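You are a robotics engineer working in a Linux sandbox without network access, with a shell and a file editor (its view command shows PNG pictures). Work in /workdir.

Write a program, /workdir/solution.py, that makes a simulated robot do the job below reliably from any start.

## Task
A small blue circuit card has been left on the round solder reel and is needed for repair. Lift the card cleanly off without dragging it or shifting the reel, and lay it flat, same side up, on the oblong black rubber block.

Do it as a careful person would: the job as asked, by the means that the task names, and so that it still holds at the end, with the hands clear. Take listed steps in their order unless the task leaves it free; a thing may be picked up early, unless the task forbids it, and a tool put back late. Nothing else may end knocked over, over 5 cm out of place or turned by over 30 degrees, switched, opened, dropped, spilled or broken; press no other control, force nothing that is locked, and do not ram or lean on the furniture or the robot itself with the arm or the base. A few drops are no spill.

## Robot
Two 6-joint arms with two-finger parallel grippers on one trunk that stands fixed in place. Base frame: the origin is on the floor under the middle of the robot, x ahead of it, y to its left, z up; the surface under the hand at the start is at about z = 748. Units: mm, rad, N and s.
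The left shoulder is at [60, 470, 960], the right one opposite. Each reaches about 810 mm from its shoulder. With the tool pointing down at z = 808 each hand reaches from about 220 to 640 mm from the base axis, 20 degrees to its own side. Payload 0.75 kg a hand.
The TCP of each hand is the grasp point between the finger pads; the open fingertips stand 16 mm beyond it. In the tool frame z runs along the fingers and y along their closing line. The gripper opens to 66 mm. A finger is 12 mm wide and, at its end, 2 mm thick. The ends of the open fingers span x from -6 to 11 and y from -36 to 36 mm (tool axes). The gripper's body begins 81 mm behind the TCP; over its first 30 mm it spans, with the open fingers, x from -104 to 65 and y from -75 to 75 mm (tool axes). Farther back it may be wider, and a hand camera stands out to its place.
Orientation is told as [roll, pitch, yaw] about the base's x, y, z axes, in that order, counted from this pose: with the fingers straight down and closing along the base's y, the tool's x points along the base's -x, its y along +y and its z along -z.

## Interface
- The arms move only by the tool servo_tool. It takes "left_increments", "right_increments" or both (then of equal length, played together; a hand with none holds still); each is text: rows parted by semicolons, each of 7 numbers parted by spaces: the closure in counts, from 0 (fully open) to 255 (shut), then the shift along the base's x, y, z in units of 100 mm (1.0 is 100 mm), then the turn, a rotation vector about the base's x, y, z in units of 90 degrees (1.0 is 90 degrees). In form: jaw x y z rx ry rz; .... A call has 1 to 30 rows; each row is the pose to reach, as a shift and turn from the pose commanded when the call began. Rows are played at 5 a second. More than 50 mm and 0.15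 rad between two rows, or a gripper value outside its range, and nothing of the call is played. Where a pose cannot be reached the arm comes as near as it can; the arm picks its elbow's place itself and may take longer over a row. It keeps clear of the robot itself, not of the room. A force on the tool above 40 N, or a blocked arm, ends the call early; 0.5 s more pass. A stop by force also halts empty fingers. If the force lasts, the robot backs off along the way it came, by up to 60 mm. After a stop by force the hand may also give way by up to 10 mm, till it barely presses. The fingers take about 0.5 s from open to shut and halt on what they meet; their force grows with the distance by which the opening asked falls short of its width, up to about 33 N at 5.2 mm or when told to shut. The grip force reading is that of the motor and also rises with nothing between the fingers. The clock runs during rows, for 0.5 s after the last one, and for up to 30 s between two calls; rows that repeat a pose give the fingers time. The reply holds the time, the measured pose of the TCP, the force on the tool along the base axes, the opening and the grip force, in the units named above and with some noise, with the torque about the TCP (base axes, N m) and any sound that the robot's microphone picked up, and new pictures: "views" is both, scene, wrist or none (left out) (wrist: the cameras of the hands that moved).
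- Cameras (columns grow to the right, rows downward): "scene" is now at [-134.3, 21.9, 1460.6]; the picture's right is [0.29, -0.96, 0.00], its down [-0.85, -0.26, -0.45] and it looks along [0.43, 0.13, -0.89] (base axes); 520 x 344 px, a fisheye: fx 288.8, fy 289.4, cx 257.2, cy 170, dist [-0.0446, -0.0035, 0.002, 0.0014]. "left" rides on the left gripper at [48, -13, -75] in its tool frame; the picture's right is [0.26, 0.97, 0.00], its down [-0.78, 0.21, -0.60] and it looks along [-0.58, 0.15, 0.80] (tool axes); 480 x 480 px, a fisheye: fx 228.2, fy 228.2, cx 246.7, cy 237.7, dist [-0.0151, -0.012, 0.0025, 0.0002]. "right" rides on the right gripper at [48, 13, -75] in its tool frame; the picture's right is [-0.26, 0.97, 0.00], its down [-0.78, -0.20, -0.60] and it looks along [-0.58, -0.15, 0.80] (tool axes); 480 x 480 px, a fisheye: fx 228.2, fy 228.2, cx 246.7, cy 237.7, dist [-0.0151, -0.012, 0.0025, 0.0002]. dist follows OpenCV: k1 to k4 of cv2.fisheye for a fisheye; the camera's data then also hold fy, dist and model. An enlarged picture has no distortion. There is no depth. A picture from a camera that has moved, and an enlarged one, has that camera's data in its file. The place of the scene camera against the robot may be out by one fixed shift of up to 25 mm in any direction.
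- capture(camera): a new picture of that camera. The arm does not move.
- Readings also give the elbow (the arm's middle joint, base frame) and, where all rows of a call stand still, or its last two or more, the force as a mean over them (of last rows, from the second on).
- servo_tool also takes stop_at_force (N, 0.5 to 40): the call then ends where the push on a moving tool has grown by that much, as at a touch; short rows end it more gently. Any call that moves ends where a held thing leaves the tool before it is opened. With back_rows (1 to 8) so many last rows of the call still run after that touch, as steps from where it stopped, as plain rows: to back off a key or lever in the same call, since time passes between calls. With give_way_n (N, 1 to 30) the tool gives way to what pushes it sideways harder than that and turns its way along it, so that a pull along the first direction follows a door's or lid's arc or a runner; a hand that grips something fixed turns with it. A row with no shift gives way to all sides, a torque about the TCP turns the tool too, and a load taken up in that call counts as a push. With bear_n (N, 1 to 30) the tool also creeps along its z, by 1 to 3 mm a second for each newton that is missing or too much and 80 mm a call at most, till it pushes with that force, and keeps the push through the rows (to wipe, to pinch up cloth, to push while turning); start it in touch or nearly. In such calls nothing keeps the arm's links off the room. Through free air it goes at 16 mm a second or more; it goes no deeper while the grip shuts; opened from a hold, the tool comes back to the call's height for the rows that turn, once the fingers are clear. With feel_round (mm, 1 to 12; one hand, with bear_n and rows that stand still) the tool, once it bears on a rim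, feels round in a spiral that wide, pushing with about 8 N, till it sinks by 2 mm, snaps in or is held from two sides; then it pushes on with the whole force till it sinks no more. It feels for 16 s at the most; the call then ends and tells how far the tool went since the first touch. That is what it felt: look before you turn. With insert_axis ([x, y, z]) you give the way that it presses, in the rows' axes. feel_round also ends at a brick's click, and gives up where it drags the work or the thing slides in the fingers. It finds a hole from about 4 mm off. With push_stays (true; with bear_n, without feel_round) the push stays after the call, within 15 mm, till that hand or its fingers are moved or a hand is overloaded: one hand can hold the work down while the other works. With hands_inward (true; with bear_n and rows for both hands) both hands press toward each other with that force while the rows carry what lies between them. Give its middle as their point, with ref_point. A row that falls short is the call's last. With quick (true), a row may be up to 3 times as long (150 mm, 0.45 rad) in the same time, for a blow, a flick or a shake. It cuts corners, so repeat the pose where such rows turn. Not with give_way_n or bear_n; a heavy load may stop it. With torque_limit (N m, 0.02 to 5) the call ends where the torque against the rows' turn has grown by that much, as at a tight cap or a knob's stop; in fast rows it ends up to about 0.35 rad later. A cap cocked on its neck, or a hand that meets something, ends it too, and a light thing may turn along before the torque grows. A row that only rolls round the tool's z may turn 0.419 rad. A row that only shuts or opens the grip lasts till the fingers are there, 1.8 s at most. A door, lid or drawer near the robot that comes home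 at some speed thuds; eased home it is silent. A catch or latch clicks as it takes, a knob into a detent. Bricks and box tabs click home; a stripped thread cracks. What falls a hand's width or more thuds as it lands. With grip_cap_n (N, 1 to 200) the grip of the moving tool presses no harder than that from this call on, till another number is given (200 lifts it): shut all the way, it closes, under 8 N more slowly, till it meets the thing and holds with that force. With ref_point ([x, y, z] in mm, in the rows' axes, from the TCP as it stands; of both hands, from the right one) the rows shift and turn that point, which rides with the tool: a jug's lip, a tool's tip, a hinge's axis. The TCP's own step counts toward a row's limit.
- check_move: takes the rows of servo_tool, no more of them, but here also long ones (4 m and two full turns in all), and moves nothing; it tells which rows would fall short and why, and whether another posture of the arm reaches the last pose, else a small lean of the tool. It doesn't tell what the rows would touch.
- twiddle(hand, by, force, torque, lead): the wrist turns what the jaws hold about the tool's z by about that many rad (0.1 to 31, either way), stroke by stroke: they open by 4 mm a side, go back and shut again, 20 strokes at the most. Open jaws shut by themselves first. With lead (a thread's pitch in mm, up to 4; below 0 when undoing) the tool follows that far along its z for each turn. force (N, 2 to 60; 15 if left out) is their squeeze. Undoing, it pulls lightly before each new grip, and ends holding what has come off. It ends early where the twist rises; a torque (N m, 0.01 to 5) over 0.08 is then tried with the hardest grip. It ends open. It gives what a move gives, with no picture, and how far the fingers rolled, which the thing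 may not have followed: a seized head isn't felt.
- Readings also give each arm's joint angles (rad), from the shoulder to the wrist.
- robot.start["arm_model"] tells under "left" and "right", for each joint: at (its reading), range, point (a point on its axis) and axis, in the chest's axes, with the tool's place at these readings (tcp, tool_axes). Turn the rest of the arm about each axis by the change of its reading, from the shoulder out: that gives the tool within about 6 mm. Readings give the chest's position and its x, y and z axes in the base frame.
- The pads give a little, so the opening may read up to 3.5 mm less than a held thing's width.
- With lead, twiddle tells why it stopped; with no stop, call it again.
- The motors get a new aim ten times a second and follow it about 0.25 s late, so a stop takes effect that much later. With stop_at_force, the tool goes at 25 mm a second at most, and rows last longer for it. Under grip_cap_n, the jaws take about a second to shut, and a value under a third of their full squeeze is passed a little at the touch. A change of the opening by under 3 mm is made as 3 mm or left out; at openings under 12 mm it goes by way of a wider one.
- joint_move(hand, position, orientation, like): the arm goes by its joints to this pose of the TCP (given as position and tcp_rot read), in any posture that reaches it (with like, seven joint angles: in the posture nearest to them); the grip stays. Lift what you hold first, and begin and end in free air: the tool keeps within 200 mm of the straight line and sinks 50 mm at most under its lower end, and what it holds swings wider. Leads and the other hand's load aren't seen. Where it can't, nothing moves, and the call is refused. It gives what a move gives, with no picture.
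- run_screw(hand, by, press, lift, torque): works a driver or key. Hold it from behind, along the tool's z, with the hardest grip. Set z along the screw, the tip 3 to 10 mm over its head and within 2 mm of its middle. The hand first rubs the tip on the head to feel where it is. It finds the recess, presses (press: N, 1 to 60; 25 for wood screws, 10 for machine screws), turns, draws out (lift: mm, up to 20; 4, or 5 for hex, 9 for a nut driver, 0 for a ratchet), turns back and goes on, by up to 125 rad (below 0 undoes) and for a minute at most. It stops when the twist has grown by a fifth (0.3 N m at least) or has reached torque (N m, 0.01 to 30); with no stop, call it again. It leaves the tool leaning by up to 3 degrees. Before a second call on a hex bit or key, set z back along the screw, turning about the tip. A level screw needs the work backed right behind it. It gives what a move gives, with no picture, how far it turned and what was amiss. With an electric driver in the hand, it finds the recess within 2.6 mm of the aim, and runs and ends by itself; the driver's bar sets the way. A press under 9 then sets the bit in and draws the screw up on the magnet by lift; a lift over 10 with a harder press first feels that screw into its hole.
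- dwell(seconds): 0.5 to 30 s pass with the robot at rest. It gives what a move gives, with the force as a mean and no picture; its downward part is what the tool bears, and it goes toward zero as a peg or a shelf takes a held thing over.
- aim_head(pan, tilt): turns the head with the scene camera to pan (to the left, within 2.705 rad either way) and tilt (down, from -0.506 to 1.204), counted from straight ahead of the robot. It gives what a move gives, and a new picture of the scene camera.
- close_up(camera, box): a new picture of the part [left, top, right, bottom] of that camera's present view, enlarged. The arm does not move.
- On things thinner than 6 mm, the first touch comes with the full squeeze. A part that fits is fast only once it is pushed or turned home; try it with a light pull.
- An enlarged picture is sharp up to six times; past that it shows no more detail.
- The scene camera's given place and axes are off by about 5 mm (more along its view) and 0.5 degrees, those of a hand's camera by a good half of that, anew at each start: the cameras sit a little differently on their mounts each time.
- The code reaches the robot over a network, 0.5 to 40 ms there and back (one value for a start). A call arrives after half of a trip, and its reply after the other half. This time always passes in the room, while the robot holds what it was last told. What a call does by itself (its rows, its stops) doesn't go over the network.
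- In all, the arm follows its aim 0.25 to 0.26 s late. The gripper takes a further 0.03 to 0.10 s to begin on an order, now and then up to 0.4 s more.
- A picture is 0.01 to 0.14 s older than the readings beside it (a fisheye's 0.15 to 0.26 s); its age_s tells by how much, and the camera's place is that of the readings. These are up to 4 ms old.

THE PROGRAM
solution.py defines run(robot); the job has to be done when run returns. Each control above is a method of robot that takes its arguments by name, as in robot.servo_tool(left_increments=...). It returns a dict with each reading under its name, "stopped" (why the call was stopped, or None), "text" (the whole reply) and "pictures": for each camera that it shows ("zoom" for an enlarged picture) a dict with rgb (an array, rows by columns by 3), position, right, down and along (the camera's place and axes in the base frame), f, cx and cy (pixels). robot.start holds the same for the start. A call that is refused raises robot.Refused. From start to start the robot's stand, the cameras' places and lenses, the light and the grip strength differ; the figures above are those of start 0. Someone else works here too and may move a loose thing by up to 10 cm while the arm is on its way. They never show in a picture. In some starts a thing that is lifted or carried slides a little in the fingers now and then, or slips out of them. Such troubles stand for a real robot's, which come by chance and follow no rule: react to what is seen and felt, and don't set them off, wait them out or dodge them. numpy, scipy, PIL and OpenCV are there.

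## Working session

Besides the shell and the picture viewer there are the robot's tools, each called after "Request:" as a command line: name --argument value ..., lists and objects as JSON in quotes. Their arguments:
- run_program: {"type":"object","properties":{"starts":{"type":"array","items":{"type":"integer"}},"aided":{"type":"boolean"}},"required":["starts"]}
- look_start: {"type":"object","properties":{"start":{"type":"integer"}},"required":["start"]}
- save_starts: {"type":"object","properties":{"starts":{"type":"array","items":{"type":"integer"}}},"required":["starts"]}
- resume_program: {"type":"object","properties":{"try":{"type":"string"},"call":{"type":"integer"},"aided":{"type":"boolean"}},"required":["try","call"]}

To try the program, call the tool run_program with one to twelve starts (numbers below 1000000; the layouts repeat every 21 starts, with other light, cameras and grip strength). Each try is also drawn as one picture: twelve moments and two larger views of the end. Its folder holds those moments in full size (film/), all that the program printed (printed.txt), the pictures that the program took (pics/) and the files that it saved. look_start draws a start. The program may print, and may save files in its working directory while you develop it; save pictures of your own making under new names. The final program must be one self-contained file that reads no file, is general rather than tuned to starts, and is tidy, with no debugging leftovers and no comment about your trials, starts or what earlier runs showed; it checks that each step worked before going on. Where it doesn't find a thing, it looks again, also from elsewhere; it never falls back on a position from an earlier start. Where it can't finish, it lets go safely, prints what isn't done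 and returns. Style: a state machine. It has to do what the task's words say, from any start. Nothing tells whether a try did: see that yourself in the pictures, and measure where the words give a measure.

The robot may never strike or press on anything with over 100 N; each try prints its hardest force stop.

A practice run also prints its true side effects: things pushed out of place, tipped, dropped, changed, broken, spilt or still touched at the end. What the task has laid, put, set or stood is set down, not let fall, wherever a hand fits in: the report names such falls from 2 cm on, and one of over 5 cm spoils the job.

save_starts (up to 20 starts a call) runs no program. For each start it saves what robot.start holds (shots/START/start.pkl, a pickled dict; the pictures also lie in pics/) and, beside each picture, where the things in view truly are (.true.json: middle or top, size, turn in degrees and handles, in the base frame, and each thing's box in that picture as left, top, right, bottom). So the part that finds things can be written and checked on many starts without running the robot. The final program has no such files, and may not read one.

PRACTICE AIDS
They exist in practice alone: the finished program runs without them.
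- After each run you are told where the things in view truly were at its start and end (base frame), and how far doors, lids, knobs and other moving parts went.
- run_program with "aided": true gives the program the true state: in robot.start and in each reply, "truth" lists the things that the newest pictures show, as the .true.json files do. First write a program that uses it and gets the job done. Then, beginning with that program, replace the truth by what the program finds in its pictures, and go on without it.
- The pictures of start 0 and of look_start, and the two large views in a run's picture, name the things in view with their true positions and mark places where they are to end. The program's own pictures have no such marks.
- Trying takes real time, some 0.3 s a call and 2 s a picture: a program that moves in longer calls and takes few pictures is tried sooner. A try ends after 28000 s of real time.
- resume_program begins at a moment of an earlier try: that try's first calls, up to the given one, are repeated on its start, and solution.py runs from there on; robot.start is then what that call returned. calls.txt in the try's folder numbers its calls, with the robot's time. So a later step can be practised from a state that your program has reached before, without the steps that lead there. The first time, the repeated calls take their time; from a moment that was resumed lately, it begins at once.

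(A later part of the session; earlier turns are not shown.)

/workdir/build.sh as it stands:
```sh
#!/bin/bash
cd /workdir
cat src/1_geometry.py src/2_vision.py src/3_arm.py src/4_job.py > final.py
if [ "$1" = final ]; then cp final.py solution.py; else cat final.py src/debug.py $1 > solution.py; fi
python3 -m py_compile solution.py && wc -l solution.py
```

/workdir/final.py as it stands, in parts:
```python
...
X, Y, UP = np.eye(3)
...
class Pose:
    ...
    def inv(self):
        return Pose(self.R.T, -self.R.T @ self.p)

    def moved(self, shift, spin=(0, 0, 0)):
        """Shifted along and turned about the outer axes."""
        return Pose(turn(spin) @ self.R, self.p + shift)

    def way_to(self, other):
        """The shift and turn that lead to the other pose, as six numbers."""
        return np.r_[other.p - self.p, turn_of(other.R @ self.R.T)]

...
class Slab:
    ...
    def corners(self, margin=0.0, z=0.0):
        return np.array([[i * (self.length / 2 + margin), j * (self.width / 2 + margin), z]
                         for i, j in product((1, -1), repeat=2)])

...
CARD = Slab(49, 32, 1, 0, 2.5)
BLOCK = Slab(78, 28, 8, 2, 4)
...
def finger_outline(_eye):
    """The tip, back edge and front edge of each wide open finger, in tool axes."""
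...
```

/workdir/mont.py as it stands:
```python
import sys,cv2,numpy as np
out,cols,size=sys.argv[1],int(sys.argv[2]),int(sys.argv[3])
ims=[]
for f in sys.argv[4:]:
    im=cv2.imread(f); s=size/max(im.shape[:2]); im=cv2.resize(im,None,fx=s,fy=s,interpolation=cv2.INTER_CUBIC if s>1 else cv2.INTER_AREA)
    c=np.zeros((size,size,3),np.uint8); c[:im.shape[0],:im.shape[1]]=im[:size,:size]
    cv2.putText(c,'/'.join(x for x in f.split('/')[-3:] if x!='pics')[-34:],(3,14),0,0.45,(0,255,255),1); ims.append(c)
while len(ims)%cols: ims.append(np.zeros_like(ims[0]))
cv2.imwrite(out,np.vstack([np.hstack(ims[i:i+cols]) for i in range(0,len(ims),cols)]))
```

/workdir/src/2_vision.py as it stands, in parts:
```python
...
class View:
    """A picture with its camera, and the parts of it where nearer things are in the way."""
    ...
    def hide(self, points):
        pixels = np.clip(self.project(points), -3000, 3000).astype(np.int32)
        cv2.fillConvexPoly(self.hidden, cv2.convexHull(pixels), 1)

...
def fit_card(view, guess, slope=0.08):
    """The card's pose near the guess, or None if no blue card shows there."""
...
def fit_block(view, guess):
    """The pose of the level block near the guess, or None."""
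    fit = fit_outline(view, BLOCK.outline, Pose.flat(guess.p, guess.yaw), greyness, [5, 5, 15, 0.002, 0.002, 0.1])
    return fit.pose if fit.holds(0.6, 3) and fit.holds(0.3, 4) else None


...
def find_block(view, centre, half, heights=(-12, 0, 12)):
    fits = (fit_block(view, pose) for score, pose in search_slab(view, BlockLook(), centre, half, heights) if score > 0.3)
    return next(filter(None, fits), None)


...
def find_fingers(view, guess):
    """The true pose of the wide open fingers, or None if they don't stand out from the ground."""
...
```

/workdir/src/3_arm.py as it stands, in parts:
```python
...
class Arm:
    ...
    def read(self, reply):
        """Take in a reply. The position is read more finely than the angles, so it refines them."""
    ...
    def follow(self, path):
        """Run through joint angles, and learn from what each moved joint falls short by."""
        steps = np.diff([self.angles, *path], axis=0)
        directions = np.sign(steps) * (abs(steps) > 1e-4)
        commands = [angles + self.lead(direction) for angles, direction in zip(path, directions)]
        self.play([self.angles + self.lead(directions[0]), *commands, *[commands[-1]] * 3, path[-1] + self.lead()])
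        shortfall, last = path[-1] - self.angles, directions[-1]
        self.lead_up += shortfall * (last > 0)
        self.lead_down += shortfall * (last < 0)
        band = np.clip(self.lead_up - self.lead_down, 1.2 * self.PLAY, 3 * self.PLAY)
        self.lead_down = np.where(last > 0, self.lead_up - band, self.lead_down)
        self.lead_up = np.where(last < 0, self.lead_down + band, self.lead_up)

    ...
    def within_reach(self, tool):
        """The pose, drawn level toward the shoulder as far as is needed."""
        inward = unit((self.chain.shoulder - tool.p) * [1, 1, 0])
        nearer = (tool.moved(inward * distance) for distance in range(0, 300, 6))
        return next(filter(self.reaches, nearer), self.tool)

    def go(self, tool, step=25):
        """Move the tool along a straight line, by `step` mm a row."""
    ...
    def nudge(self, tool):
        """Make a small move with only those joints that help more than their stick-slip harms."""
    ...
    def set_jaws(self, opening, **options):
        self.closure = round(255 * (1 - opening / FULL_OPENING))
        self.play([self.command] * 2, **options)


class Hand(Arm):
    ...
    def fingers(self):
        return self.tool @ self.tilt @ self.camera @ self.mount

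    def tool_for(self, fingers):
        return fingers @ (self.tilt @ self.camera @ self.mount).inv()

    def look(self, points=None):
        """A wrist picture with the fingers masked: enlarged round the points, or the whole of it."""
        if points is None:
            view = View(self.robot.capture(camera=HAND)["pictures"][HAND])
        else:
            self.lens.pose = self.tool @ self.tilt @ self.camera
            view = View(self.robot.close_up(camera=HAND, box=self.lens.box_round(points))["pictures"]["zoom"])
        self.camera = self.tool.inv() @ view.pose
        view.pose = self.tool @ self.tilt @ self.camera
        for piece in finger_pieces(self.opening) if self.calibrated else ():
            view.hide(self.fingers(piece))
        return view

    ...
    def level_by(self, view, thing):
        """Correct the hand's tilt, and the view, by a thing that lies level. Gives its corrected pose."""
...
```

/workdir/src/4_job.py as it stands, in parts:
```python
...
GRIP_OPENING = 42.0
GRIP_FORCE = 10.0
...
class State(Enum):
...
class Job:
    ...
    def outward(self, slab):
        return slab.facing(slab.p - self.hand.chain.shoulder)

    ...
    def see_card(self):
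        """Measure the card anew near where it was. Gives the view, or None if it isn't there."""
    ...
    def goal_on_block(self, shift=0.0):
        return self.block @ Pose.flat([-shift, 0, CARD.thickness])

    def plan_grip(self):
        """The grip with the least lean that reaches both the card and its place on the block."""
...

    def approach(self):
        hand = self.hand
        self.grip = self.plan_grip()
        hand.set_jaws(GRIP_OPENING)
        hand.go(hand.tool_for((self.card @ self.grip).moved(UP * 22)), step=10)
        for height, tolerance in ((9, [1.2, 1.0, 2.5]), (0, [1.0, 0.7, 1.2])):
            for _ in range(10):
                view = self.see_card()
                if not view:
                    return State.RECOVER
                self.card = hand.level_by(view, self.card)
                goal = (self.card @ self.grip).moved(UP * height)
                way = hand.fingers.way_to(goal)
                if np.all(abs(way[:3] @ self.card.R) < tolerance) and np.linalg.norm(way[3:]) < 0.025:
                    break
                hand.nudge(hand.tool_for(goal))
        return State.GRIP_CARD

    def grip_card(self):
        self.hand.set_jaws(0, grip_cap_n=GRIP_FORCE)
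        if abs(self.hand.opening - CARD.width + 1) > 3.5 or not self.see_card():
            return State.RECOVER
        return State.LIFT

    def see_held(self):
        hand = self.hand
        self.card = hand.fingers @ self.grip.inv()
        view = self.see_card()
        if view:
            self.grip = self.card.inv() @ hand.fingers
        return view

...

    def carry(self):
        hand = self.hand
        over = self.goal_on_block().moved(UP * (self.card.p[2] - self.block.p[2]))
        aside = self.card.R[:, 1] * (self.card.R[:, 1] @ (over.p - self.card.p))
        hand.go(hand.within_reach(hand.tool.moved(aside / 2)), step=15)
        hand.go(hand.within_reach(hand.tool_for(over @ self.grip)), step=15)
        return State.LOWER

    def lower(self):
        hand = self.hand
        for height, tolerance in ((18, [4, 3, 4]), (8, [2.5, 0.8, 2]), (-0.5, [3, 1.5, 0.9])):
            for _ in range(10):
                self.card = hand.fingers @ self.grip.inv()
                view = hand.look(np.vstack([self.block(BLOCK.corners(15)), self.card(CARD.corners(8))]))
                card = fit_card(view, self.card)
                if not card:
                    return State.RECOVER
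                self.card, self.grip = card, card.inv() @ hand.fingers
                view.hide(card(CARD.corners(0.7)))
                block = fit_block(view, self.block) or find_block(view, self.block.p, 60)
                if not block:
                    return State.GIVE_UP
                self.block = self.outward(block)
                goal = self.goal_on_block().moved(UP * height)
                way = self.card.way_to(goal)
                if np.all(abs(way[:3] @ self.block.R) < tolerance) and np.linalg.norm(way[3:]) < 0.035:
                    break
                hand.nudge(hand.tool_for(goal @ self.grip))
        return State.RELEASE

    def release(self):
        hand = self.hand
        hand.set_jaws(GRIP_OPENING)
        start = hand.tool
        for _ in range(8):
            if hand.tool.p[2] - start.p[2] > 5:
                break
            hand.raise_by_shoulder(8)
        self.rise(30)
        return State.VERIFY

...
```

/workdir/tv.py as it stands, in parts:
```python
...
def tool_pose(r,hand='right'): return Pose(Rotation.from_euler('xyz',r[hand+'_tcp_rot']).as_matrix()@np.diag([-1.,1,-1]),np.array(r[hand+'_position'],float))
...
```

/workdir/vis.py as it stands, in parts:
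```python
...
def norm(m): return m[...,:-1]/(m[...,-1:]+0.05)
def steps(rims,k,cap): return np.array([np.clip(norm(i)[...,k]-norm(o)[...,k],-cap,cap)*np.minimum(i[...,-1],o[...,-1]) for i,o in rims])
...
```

View /workdir/runs/008_start0/film.png

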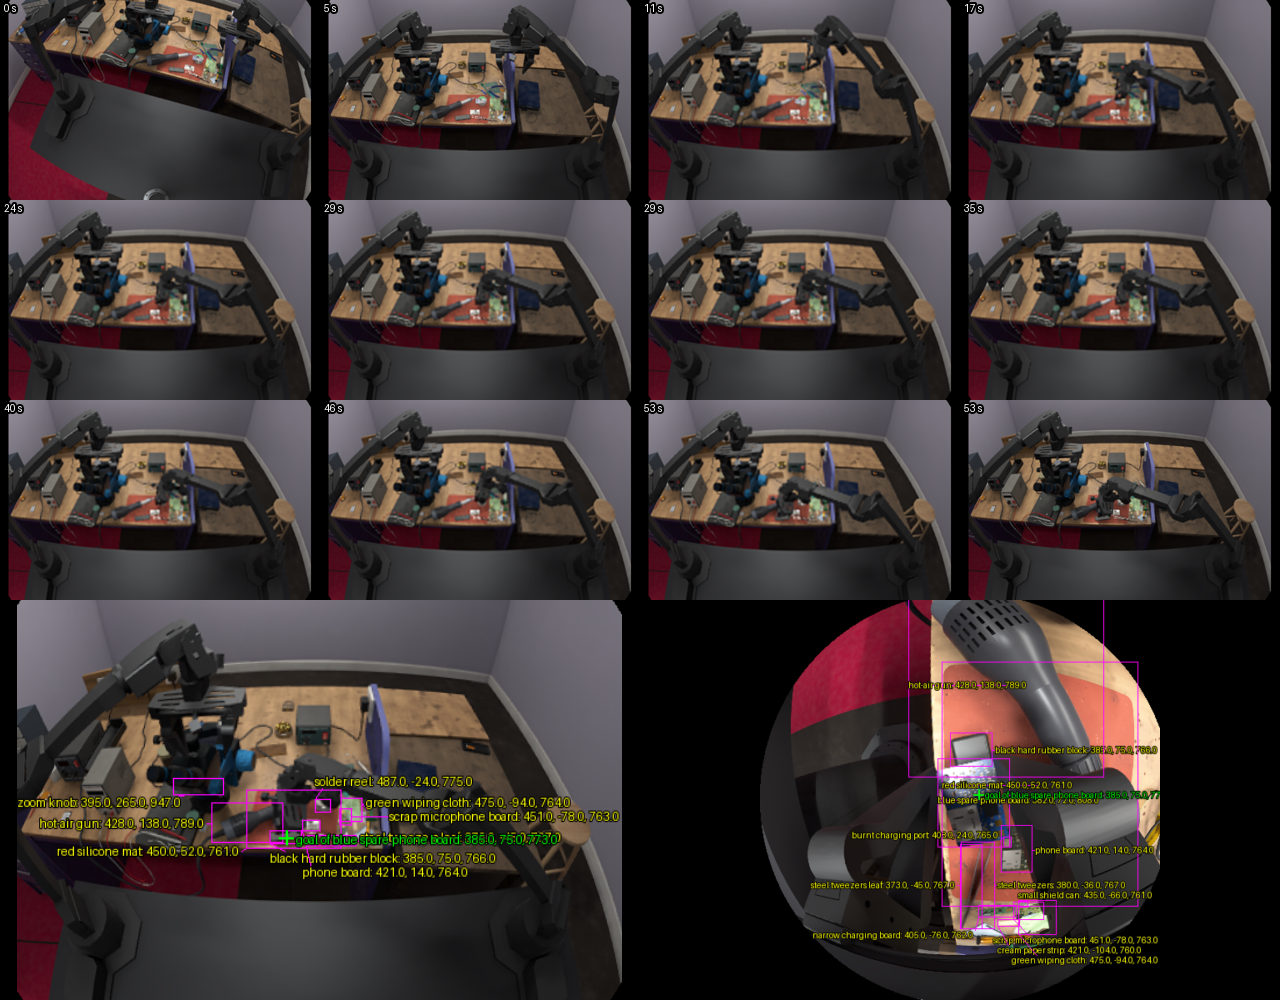

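```bash
cd /workdir && python3 - <<'EOF'
import pickle
L=pickle.load(open('runs/008_start0/log.pkl','rb'))
for i in (13,14,15,37,38,39,40,41):
    n,kw,r=L[i]
    print(i,n,{k:(v[-110:] if isinstance(v,str) else v) for k,v in kw.items()})
    if 'right_position' in r: print('    ',r['t'],r['right_position'],r['right_tcp_rot'],r['right_joint angles'],r['right_force'],r['right_opening'],r['right_grasp_force'])
print(L[39][2]['text'])
EOF
grep -n jaw runs/005_start0/solution.py | tail -5; python3 mont.py v/m.png 3 480 $(ls runs/008_start0/pics/*zoom.png | tail -4) runs/008_start0/pics/009_zoom.png runs/008_start0/pics/010_zoom.png; ls runs/008_start0/pics | grep png | tr '\n' ' '
```

```text
13 close_up {'camera': 'right', 'box': [62, 78, 220, 237]}
14 servo_tool {'right_increments': '93 0.00000 0.00000 0.00000 0.00000 0.00000 0.00000; 93 0.00000 0.00000 0.00000 0.00000 0.00000 0.00000'}
     19.0 [480.5, 4.4, 849.7] [0.005, 0.442, -1.588] [0.75, 0.935, 0.0, 0.836, 0.353, 1.075, 2.217] [18.1, 17.6, -1.5] 42.0 0.1
15 servo_tool {'right_increments': '-0.06648 -0.03404 -0.44907 -0.07186 0.00222 -0.00229; 93 -0.03375 -0.01642 -0.27609 -0.05773 -0.00876 -0.00451'}
     21.2 [477.1, 0.2, 821.0] [0.023, 0.349, -1.59] [0.775, 0.986, 0.0, 0.812, 0.255, 1.087, 2.278] [20.1, 19.0, -2.1] 42.0 0.1
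37 close_up {'camera': 'right', 'box': [148, 129, 351, 333]}
38 servo_tool {'right_increments': '0450; 93 0.00662 0.00582 0.00858 0.00157 -0.00459 0.00450; 93 0.00327 0.00361 0.00735 0.00084 -0.00312 0.00385'}
     41.7 [477.8, 2.5, 802.4] [0.051, 0.382, -1.579] [0.775, 0.984, 0.0, 0.888, 0.279, 0.974, 2.241] [2.9, 2.7, -2.3] 42.0 0.0
39 servo_tool {'right_increments': '255 0.00000 0.00000 0.00000 0.00000 0.00000 0.00000; 255 0.00000 0.00000 0.00000 0.00000 0.00000 0.00000', 'grip_cap_n': 10.0}
     43.5 [478.3, 3.2, 805.9] [0.051, 0.38, -1.578] [0.775, 0.983, 0.0, 0.878, 0.278, 0.988, 2.241] [-6.3, -6.2, -1.3] 31.4 8.8
40 close_up {'camera': 'right', 'box': [150, 135, 346, 331]}
41 servo_tool {'right_increments': '18; 255 0.03454 0.03745 0.25590 0.01565 -0.01530 0.00218; 255 0.00859 0.01245 0.07380 0.00308 -0.00222 0.00218'}
     45.6 [479.6, 4.9, 817.0] [0.061, 0.394, -1.572] [0.775, 0.967, 0.0, 0.876, 0.279, 0.99, 2.241] [-14.3, -13.8, -0.5] 31.4 9.2
t: 43.5
left_position: [309.0, 174.7, 1120.9]
left_tcp_rot: [0.005, 0.002, 0.0]
left_force: [-1.4, 2.2, -0.6]
left_mean force: [-1.77, 2.02, -0.62]
left_torque: [0.01, -0.02, -0.01]
left_opening: 66.0
left_grasp_force: 0.1
left_joint angles: [0.871, 0.122, 0.0, 1.213, -0.002, 1.812, 0.869]
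left_elbow: [121.9, 397.0, 1250.0]
right_position: [478.3, 3.2, 805.9]
right_tcp_rot: [0.051, 0.38, -1.578]
right_force: [-6.3, -6.2, -1.3]
right_mean force: [-6.56, -6.57, -1.8]
right_torque: [0.2, -0.12, -0.04]
right_opening: 31.4
right_grasp_force: 8.8
right_joint angles: [0.775, 0.983, 0.0, 0.878, 0.278, 0.988, 2.241]
right_elbow: [261.9, -271.9, 1077.1]
right joints allow a turn about the tool's z of: [0.698, -5.236]
chest position: [-0.0, 0.1, 960.0]
chest axes: [[1.0, 0.0, 0.0], [0.0, 1.0, 0.0], [0.0, 0.0, 1.0]]
head pan, tilt: [0.002, 0.85]
25:        p=np.array(p,float); R=s.R if R is None else R; jaw=s.jaw if jaw is None else jaw
26:        s.r=s.robot.servo_tool(**{s.hand+'_increments':s.rows(p,R,jaw,step,hold)},**kw)
27:        s.p,s.R,s.jaw=p,R,jaw
68:    for jaw in (0,64,128,200):
69:        r=a.go(a.p,jaw=jaw,hold=4,views='wrist'); rec('jaw',r)
000_left.png 000_right.png 000_scene.png 003_scene.png 004_zoom.png 008_right.png 009_zoom.png 012_zoom.png 013_zoom.png 014_right.png 015_zoom.png 018_zoom.png 021_zoom.png 022_zoom.png 024_zoom.png 026_zoom.png 029_zoom.png 031_zoom.png 033_zoom.png 036_zoom.png 038_zoom.png 040_zoom.png 043_zoom.png 046_zoom.png 050_zoom.png 054_zoom.png [ WARN:0@0.041] global loadsave.cpp:275 findDecoder imread_('runs/008_start0/pics/010_zoom.png'): can't open/read file: check file path/integrity
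Traceback (most recent call last):
  File "/workdir/mont.py", line 5, in <module>
    im=cv2.imread(f); s=size/max(im.shape[:2]); im=cv2.resize(im,None,fx=s,fy=s,interpolation=cv2.INTER_CUBIC if s>1 else cv2.INTER_AREA)
                                 ^^^^^^^^
AttributeError: 'NoneType' object has no attribute 'shape'
```

```bash
cd /workdir && cat runs/008_start0/calls.txt | cut -c1-110 | sed -n '12,16p;36,42p'; cat > solution.py <<'EOF'
def run(robot):
    def show(tag,r): print(tag,r['t'],r['right_position'],r['right_tcp_rot'],r['right_joint angles'],r['right_force'],r['right_opening'],r['right_grasp_force'])
    def jaw(j,n=2,**k): show('jaw%d'%j,robot.servo_tool(right_increments='; '.join(['%d 0 0 0 0 0 0'%j]*n),**k))
    show('dwell',robot.dwell(seconds=1.5))
    jaw(93,6)
    jaw(110); jaw(122); jaw(255,grip_cap_n=10); jaw(255,6); show('dwell',robot.dwell(seconds=1.5))
    jaw(122); jaw(93); jaw(255); jaw(93)
EOF
```

```text
12 17.3 s capture
13 17.7 s close_up
14 19.0 s servo_tool
15 21.2 s servo_tool
16 21.2 s close_up
36 40.0 s servo_tool
37 40.0 s close_up
38 41.7 s servo_tool
39 43.5 s servo_tool
40 43.5 s close_up
41 45.6 s servo_tool
42 47.5 s servo_tool
```

Request:
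resume_program --try "008_start0" --call 38

```text
start 0: the program ran to its end; ended at 57 s after 11 calls; force stops 0; side effects: none; picture: runs/009_start0/film.png
truly, at the start (base frame, mm): blue spare phone board middle [478.0, -15.0, 788.0], turned -92.0 degrees; black hard rubber block middle [385.0, 75.0, 766.0], turned -80.0 degrees; solder reel middle [487.0, -24.0, 775.0], turned -90.0 degrees; zoom knob middle [395.0, 265.0, 947.0], turned to 60.0 degrees (shut 0.0, open 240.0); microscope head middle [426.0, 260.0, 939.0], slid to -0.5 (shut -20.0, open 30.0); ring lamp dial middle [378.0, 267.0, 866.0], turned to 0.0 degrees (shut 0.0, open 180.0); gold screwdriver middle [423.0, -139.0, 767.0], turned -9.0 degrees; small phone display middle [394.0, -128.0, 761.0], turned -136.0 degrees; syringe plunger middle [450.0, -148.0, 780.0], slid to 0.0 (shut 0.0, open 45.0); steel tweezers leaf middle [373.0, -45.0, 767.0], turned to -0.0 degrees (shut 0.0, open 4.0); steel tweezers middle [380.0, -36.0, 767.0], turned 77.0 degrees; hot-air gun middle [428.0, 139.0, 789.0], turned -61.0 degrees; narrow charging board middle [405.0, -76.0, 762.0], turned -171.0 degrees; grey rubber boot middle [412.0, -158.0, 762.0], turned -115.0 degrees; cream paper strip middle [421.0, -104.0, 760.0], its own corners [[408.0, -99.0, 760.0], [408.0, -109.0, 760.0], [434.0, -109.0, 760.0], [434.0, -99.0, 760.0]], 100% lying open; paper scrap middle [449.0, -128.0, 760.0], its own corners [[433.0, -117.0, 760.0], [431.0, -134.0, 760.0], [465.0, -138.0, 760.0], [467.0, -121.0, 760.0]], 100% lying open
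truly, at the end (base frame, mm): blue spare phone board middle [477.0, -13.0, 788.0], turned -95.0 degrees; black hard rubber block middle [385.0, 75.0, 766.0], turned -80.0 degrees; solder reel middle [487.0, -24.0, 775.0], turned -90.0 degrees; phone board middle [421.0, 14.0, 764.0], turned -89.0 degrees; red silicone mat middle [450.0, 52.0, 761.0], turned -90.0 degrees; burnt charging port middle [408.0, 24.0, 765.0], turned -89.0 degrees; small shield can middle [435.0, -66.0, 761.0], turned -90.0 degrees; scrap microphone board middle [451.0, -78.0, 763.0], turned -162.0 degrees; stubby blue screwdriver middle [565.0, -30.0, 764.0], turned 37.0 degrees; green wiping cloth middle [475.0, -94.0, 764.0], its own corners [[436.0, -66.0, 762.0], [437.0, -124.0, 763.0], [511.0, -121.0, 768.0], [514.0, -68.0, 768.0]], 93% lying open; blue side cutters middle [557.0, -82.0, 771.0], turned -90.0 degrees; narrow charging board middle [405.0, -76.0, 762.0], turned -171.0 degrees; steel tweezers middle [380.0, -36.0, 767.0], turned 77.0 degrees; clear tape roll middle [585.0, 32.0, 768.0], turned 28.0 degrees; teal cleaning toothbrush middle [572.0, -57.0, 768.0], turned -148.0 degrees; steel tweezers leaf middle [373.0, -45.0, 767.0], turned to -0.0 degrees (shut 0.0, open 4.0)
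truly, parts that move: zoom knob turns from 0 (shut) to 240 (open) degrees: 60 at the start, 60 to 60 on the way, 60 at the end; microscope head slides from -20 (shut) to 30 (open) mm: -0.5 at the start, -0.5 to -0.5 on the way, -0.5 at the end; ring lamp dial turns from 0 (shut) to 180 (open) degrees: 0 at the start, 0 to 0 on the way, 0 at the end; syringe plunger slides from 0 (shut) to 45 (open) mm: 0 at the start, 0 to 0 on the way, 0 at the end; steel tweezers leaf turns from 0 (shut) to 4 (open) degrees: -0 at the start, -0 to -0 on the way, -0 at the end; focus knob turns from -200 (shut) to 300 (open) degrees: -4.9 at the start, -4.9 to -4.9 on the way, -4.9 at the end
dwell 43.7 [478.2, 2.7, 802.7] [0.052, 0.384, -1.579] [0.775, 0.984, 0.0, 0.888, 0.279, 0.974, 2.241] [2.0, 2.6, -2.5] 42.0 0.1
jaw93 45.4 [478.0, 2.6, 802.9] [0.052, 0.384, -1.579] [0.775, 0.983, 0.0, 0.888, 0.281, 0.974, 2.239] [2.2, 3.6, -2.4] 42.0 0.0
jaw110 46.6 [478.0, 2.6, 803.1] [0.052, 0.384, -1.579] [0.775, 0.983, 0.0, 0.888, 0.279, 0.974, 2.241] [-5.4, -4.9, -3.5] 38.0 0.0
jaw122 47.5 [478.1, 2.6, 803.4] [0.052, 0.384, -1.579] [0.775, 0.983, 0.0, 0.887, 0.279, 0.976, 2.241] [-5.5, -4.4, -3.1] 34.0 0.0
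jaw255 48.6 [478.2, 3.0, 803.8] [0.052, 0.384, -1.579] [0.775, 0.983, 0.0, 0.887, 0.279, 0.976, 2.241] [-5.4, -5.0, -0.5] 31.4 8.4
jaw255 50.3 [478.4, 3.1, 804.2] [0.052, 0.384, -1.579] [0.775, 0.983, 0.0, 0.887, 0.279, 0.976, 2.241] [-4.4, -5.2, 0.5] 31.4 8.2
dwell 52.3 [478.5, 3.1, 804.7] [0.054, 0.385, -1.58] [0.775, 0.983, 0.0, 0.885, 0.279, 0.976, 2.241] [-2.1, -2.7, -0.4] 31.4 8.4
jaw122 53.2 [478.5, 3.1, 804.7] [0.054, 0.385, -1.58] [0.775, 0.983, 0.0, 0.885, 0.279, 0.977, 2.241] [8.3, 7.2, -1.3] 34.4 0.0
jaw93 54.4 [478.5, 3.1, 804.8] [0.054, 0.385, -1.58] [0.775, 0.983, 0.0, 0.885, 0.279, 0.977, 2.241] [7.3, 6.5, -1.7] 41.4 0.0
jaw255 56.1 [478.4, 3.1, 804.7] [0.054, 0.385, -1.58] [0.775, 0.981, 0.0, 0.887, 0.279, 0.976, 2.241] [7.5, 8.0, 0.3] 31.4 9.7
jaw93 57.2 [478.3, 3.1, 804.8] [0.054, 0.384, -1.58] [0.775, 0.981, 0.0, 0.887, 0.279, 0.976, 2.241] [6.6, 6.5, -1.1] 42.4 0.2
```

```bash
cd /workdir && cat > tv5.py <<'EOF'
from tv import *
import sys
L=pickle.load(open(sys.argv[1]+'/log.pkl','rb'))
last=None; ims=[]
for i,(n,kw,r) in enumerate(L):
    if 'right_position' in r: last=r
    if n=='close_up' and kw['camera']=='right':
        v=View(r['pictures']['zoom']); T=tool_pose(last); op=last['right_opening']
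        FULL_OPENING=op
        import tv; tv.FULL_OPENING=op
        pts=finger_outline(None)
        f=find_fingers(v,T) if i in (10,16,18,21,31,37,40,43,46) else None
        print(i,op,'cam in tool',(T.inv()@v.pose).p,'fingers in cam',None if f is None else (v.pose.inv()@f).p, None if f is None else (T.inv()@f).p)
EOF
python3 tv5.py runs/008_start0;  python3 mont.py v/m.png 3 480 runs/008_start0/pics/{012,013,015,043,046,054}_zoom.png
```

```text
8 66.0 cam in tool [ 48.31  13.32 -74.06] fingers in cam None None
10 66.0 cam in tool [ 47.94  13.18 -74.21] fingers in cam [ 0.15 -5.38 92.08] [-1.12  0.51  2.85]
11 66.0 cam in tool [ 48.16  13.28 -74.44] fingers in cam None None
13 66.0 cam in tool [ 48.2   13.38 -74.53] fingers in cam None None
16 42.0 cam in tool [ 48.36  13.32 -73.74] fingers in cam [ 0.18 -5.43 92.37] [-0.85  0.53  3.57]
18 42.0 cam in tool [ 48.28  13.25 -74.29] fingers in cam [ 0.17 -5.44 92.35] [-0.9   0.43  3.  ]
19 42.0 cam in tool [ 48.38  13.25 -74.25] fingers in cam None None
21 42.0 cam in tool [ 48.07  13.34 -74.07] fingers in cam [ 0.16 -5.44 92.37] [-1.07  0.57  3.3 ]
23 42.0 cam in tool [ 48.44  13.06 -73.62] fingers in cam None None
25 42.0 cam in tool [ 48.3   13.35 -74.04] fingers in cam None None
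27 42.0 cam in tool [ 48.17  13.37 -74.22] fingers in cam None None
29 42.0 cam in tool [ 48.43  13.17 -73.88] fingers in cam None None
31 42.0 cam in tool [ 48.3   13.15 -74.15] fingers in cam [ 0.17 -5.45 92.36] [-0.75  0.45  3.26]
33 42.0 cam in tool [ 48.18  12.76 -73.92] fingers in cam None None
35 42.0 cam in tool [ 47.96  13.12 -74.03] fingers in cam None None
37 42.0 cam in tool [ 48.39  13.34 -73.66] fingers in cam [ 0.18 -5.46 92.4 ] [-0.81  0.62  3.7 ]
40 31.4 cam in tool [ 47.6   13.08 -74.21] fingers in cam [ 0.2  -5.44 92.42] [-1.5   0.26  3.22]
43 31.4 cam in tool [ 48.12  13.4  -74.03] fingers in cam [ 0.22 -5.43 92.36] [-1.07  0.67  3.29]
46 31.4 cam in tool [ 47.95  13.38 -74.16] fingers in cam None None
```

View /workdir/v/m.png

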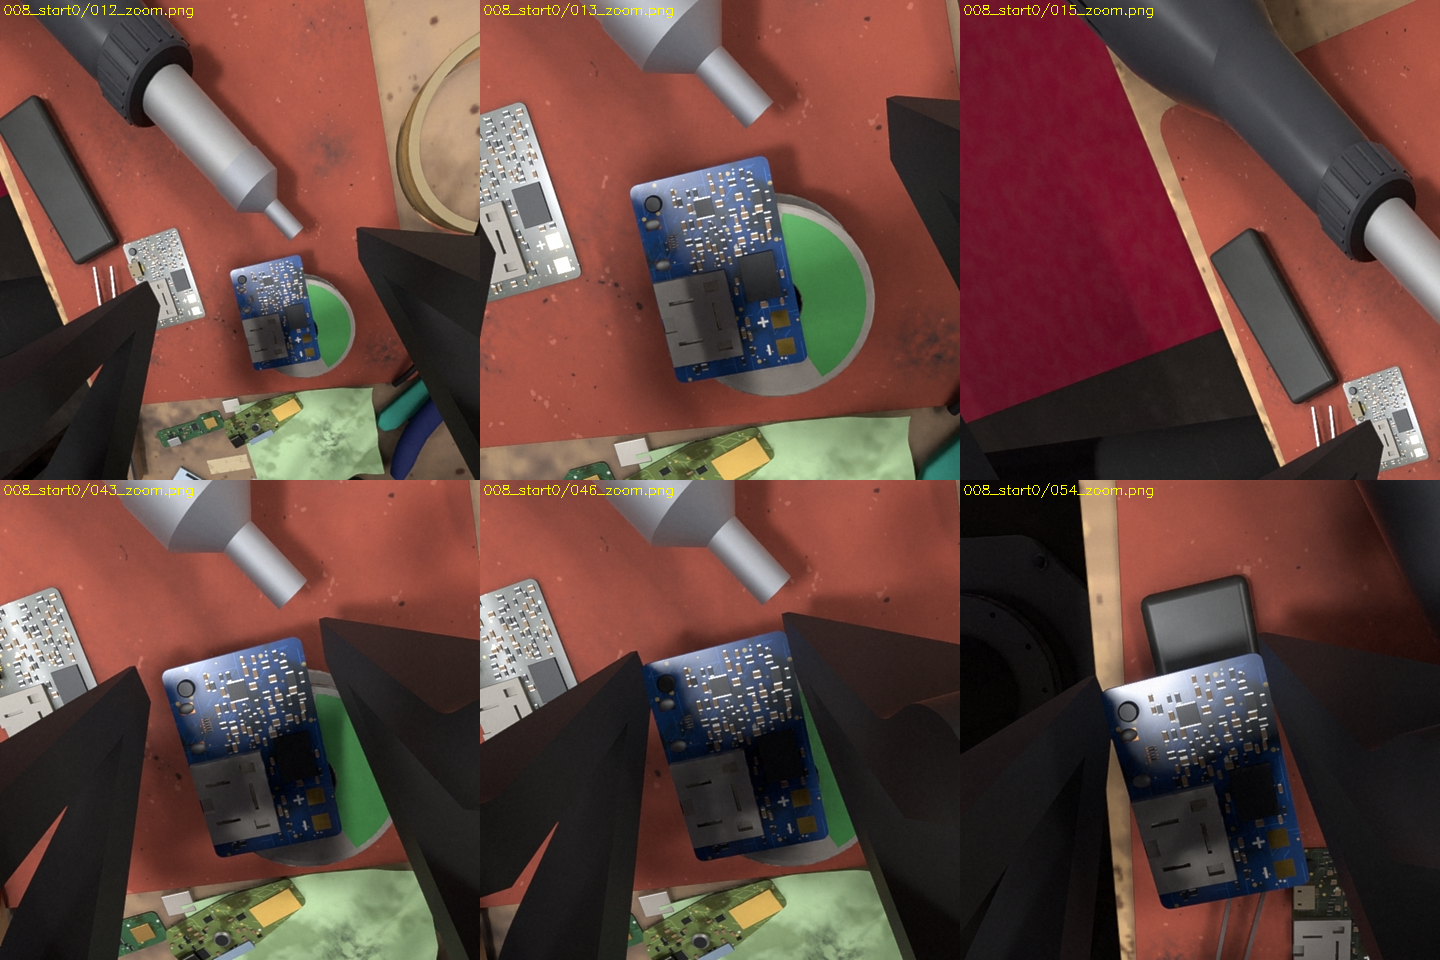

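```bash
cd /workdir && cat > solution.py <<'EOF'
def run(robot):
    def show(tag,r): print(tag,r['t'],r['right_position'],r['right_tcp_rot'],r['right_joint angles'],r['right_force'],r['right_opening'],r['right_grasp_force'])
    def jaw(j,n=2,**k): show('jaw%d'%j,robot.servo_tool(right_increments='; '.join(['%d 0 0 0 0 0 0'%j]*n),**k))
    jaw(255,1,grip_cap_n=10); jaw(255,1); jaw(93,1); jaw(255,1); jaw(93,1); jaw(0,1);jaw(93,1);jaw(255,1);jaw(122,1)
EOF
```

```text
(no output)
```

Request:
resume_program --try "008_start0" --call 38

```text
start 0: the program ran to its end; ended at 56 s after 9 calls; force stops 0; side effects: none; picture: runs/010_start0/film.png
truly, at the start (base frame, mm): blue spare phone board middle [478.0, -15.0, 788.0], turned -92.0 degrees; black hard rubber block middle [385.0, 75.0, 766.0], turned -80.0 degrees; solder reel middle [487.0, -24.0, 775.0], turned -90.0 degrees; zoom knob middle [395.0, 265.0, 947.0], turned to 60.0 degrees (shut 0.0, open 240.0); microscope head middle [426.0, 260.0, 939.0], slid to -0.5 (shut -20.0, open 30.0); ring lamp dial middle [378.0, 267.0, 866.0], turned to 0.0 degrees (shut 0.0, open 180.0); gold screwdriver middle [423.0, -139.0, 767.0], turned -9.0 degrees; small phone display middle [394.0, -128.0, 761.0], turned -136.0 degrees; syringe plunger middle [450.0, -148.0, 780.0], slid to 0.0 (shut 0.0, open 45.0); steel tweezers leaf middle [373.0, -45.0, 767.0], turned to -0.0 degrees (shut 0.0, open 4.0); steel tweezers middle [380.0, -36.0, 767.0], turned 77.0 degrees; hot-air gun middle [428.0, 139.0, 789.0], turned -61.0 degrees; narrow charging board middle [405.0, -76.0, 762.0], turned -171.0 degrees; grey rubber boot middle [412.0, -158.0, 762.0], turned -115.0 degrees; cream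 paper strip middle [421.0, -104.0, 760.0], its own corners [[408.0, -99.0, 760.0], [408.0, -109.0, 760.0], [434.0, -109.0, 760.0], [434.0, -99.0, 760.0]], 100% lying open; paper scrap middle [449.0, -128.0, 760.0], its own corners [[433.0, -117.0, 760.0], [431.0, -134.0, 760.0], [465.0, -138.0, 760.0], [467.0, -121.0, 760.0]], 100% lying open
truly, at the end (base frame, mm): blue spare phone board middle [479.0, 5.0, 778.0], turned 180.0 degrees; black hard rubber block middle [385.0, 75.0, 766.0], turned -80.0 degrees; solder reel middle [486.0, -24.0, 775.0], turned -90.0 degrees; phone board middle [421.0, 14.0, 764.0], turned -89.0 degrees; red silicone mat middle [450.0, 52.0, 761.0], turned -90.0 degrees; burnt charging port middle [408.0, 24.0, 765.0], turned -89.0 degrees; small shield can middle [435.0, -66.0, 761.0], turned -90.0 degrees; scrap microphone board middle [451.0, -78.0, 763.0], turned -162.0 degrees; stubby blue screwdriver middle [565.0, -30.0, 764.0], turned 37.0 degrees; green wiping cloth middle [475.0, -94.0, 764.0], its own corners [[436.0, -66.0, 762.0], [437.0, -124.0, 763.0], [511.0, -121.0, 768.0], [514.0, -68.0, 768.0]], 93% lying open; blue side cutters middle [557.0, -82.0, 771.0], turned -90.0 degrees; narrow charging board middle [405.0, -76.0, 762.0], turned -171.0 degrees; steel tweezers middle [380.0, -36.0, 767.0], turned 77.0 degrees; clear tape roll middle [585.0, 32.0, 768.0], turned 28.0 degrees; teal cleaning toothbrush middle [572.0, -57.0, 768.0], turned -148.0 degrees; steel tweezers leaf middle [373.0, -45.0, 767.0], turned to -0.0 degrees (shut 0.0, open 4.0)
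truly, parts that move: zoom knob turns from 0 (shut) to 240 (open) degrees: 60 at the start, 60 to 60 on the way, 60 at the end; microscope head slides from -20 (shut) to 30 (open) mm: -0.5 at the start, -0.5 to -0.5 on the way, -0.5 at the end; ring lamp dial turns from 0 (shut) to 180 (open) degrees: 0 at the start, 0 to 0 on the way, 0 at the end; syringe plunger slides from 0 (shut) to 45 (open) mm: 0 at the start, 0 to 0 on the way, 0 at the end; steel tweezers leaf turns from 0 (shut) to 4 (open) degrees: -0 at the start, -0 to -0 on the way, -0 at the end
jaw255 43.2 [477.9, 2.8, 805.8] [0.051, 0.38, -1.578] [0.775, 0.983, 0.0, 0.878, 0.278, 0.988, 2.241] [-11.6, -11.0, -2.3] 31.4 9.4
jaw255 44.0 [478.0, 2.9, 806.0] [0.051, 0.382, -1.578] [0.775, 0.983, 0.0, 0.878, 0.278, 0.988, 2.241] [-5.4, -5.2, -0.7] 31.4 9.5
jaw93 44.9 [478.1, 3.0, 806.1] [0.051, 0.382, -1.578] [0.775, 0.983, 0.0, 0.876, 0.278, 0.988, 2.241] [-4.5, -4.3, -1.1] 42.4 0.0
jaw255 48.0 [478.4, 3.1, 805.7] [0.052, 0.382, -1.578] [0.775, 0.983, 0.0, 0.878, 0.278, 0.984, 2.241] [14.7, 15.1, -0.7] 0.0 16.1
jaw93 48.9 [478.3, 3.0, 805.7] [0.052, 0.382, -1.578] [0.775, 0.983, 0.0, 0.88, 0.278, 0.984, 2.241] [6.9, 7.0, -0.7] 41.6 0.1
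jaw0 49.8 [478.3, 3.0, 805.7] [0.052, 0.382, -1.578] [0.775, 0.983, 0.0, 0.88, 0.278, 0.984, 2.241] [7.0, 6.0, -0.3] 65.6 0.1
jaw93 51.8 [478.4, 3.1, 805.8] [0.054, 0.382, -1.576] [0.775, 0.983, 0.0, 0.88, 0.278, 0.983, 2.241] [8.5, 8.2, 0.6] 42.0 0.0
jaw255 54.7 [478.6, 3.2, 804.7] [0.054, 0.384, -1.576] [0.775, 0.983, 0.0, 0.883, 0.278, 0.977, 2.239] [8.4, 7.2, -0.6] 0.0 0.0
jaw122 55.6 [478.6, 3.2, 804.6] [0.054, 0.384, -1.576] [0.775, 0.983, 0.0, 0.885, 0.278, 0.977, 2.239] [8.6, 7.6, -0.9] 34.0 0.0
```

```bash
cd /workdir && python3 - <<'EOF'
s=open('src/4_job.py').read()
a=s.index('    def approach(self):'); b=s.index('    def see_held(self):')
s=s[:a]+'''    def approach(self):
        hand = self.hand
        self.grip = self.plan_grip()
        hand.set_jaws(GRIP_OPENING)
        hand.go(hand.tool_for((self.card @ self.grip).moved(UP * 24)), step=10)
        for height, tolerance in ((9, [1.5, 1.2, 2.5, 0.03, 0.05, 0.025]), (0, [1.0, 0.7, 1.2, 0.04, 0.07, 0.03])):
            for _ in range(10):
                view = self.see_card()
                if not view:
                    return State.RECOVER
                self.card = hand.level_by(view, self.card)
                if hand.steer((self.card @ self.grip).moved(UP * height), self.card, tolerance):
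                    break
        return State.GRIP_CARD

    def grip_card(self):
        self.hand.set_jaws(CARD.width + 3.5, grip_cap_n=GRIP_FORCE)
        self.hand.set_jaws(0)
        if abs(self.hand.opening - CARD.width + 1) > 3.5 or not self.see_card():
            return State.RECOVER
        return State.LIFT

'''+s[b:]
a=s.index('    def carry(self):'); b=s.index('    def release(self):')
s=s[:a]+'''    def carry(self):
        hand = self.hand
        short = self.goal_on_block(65).moved(UP * (self.card.p[2] - self.block.p[2]))
        hand.go(hand.within_reach(hand.tool_for(short @ self.grip)), step=15)
        if not self.see_held():
            return State.RECOVER
        view = hand.look(self.block(BLOCK.corners(25)))
        view.hide(self.card(CARD.corners(0.7)))
        block = find_block(view, self.block.p, 70)
        if not block:
            return State.GIVE_UP
        self.block = self.outward(block)
        hand.go(hand.tool_for(self.goal_on_block().moved(UP * 22) @ self.grip), step=12)
        hand.go(hand.tool_for(self.goal_on_block().moved(UP * 11) @ self.grip), step=5)
        return State.LOWER

    def lower(self):
        hand = self.hand
        for height, tolerance in ((8, [2.5, 0.8, 2, 0.04, 0.04, 0.025]), (-0.5, [3, 1.5, 0.9, 0.06, 0.06, 0.05])):
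            for _ in range(10):
                self.card = hand.fingers @ self.grip.inv()
                view = hand.look(np.vstack([self.block(BLOCK.corners(12)), self.card(CARD.corners(8))]))
                card = fit_card(view, self.card)
                if not card:
                    return State.RECOVER
                self.card, self.grip = card, card.inv() @ hand.fingers
                view.hide(card(CARD.corners(0.7)))
                block = fit_block(view, self.block) or find_block(view, self.block.p, 60)
                if not block:
                    return State.GIVE_UP
                self.block = self.outward(block)
                if hand.steer(self.goal_on_block().moved(UP * height) @ self.grip, self.block, tolerance):
                    break
        return State.RELEASE

'''+s[b:]
s=s.replace('''        hand.set_jaws(GRIP_OPENING)
        start = hand.tool''','''        hand.set_jaws(CARD.width + 3.5)
        hand.set_jaws(GRIP_OPENING)
        start = hand.tool''')
open('src/4_job.py','w').write(s)
s=open('src/3_arm.py').read()
s=s.replace('''    def look(self, points=None):''','''    def steer(self, fingers, frame, tolerance):
        """True if the fingers are at that pose, within a tolerance along the frame's axes; else move them on."""
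        way = self.fingers.way_to(fingers)
        if np.all(abs(way.reshape(2, 3) @ frame.R).ravel() < tolerance):
            return True
        if np.linalg.norm(way[:3]) > 11:
            self.go(self.tool_for(fingers), step=5)
        else:
            self.nudge(self.tool_for(fingers))
        return False

    def look(self, points=None):''')
s=s.replace('''        shortfall, last = path[-1] - self.angles, directions[-1]
''','''        shortfall = (path[-1] - self.angles) * np.where(abs(steps.sum(0)) > 0.015, 1, 0.6)
        last = directions[-1]
''')
open('src/3_arm.py','w').write(s)
EOF
./build.sh
```

```text
935 solution.py
```

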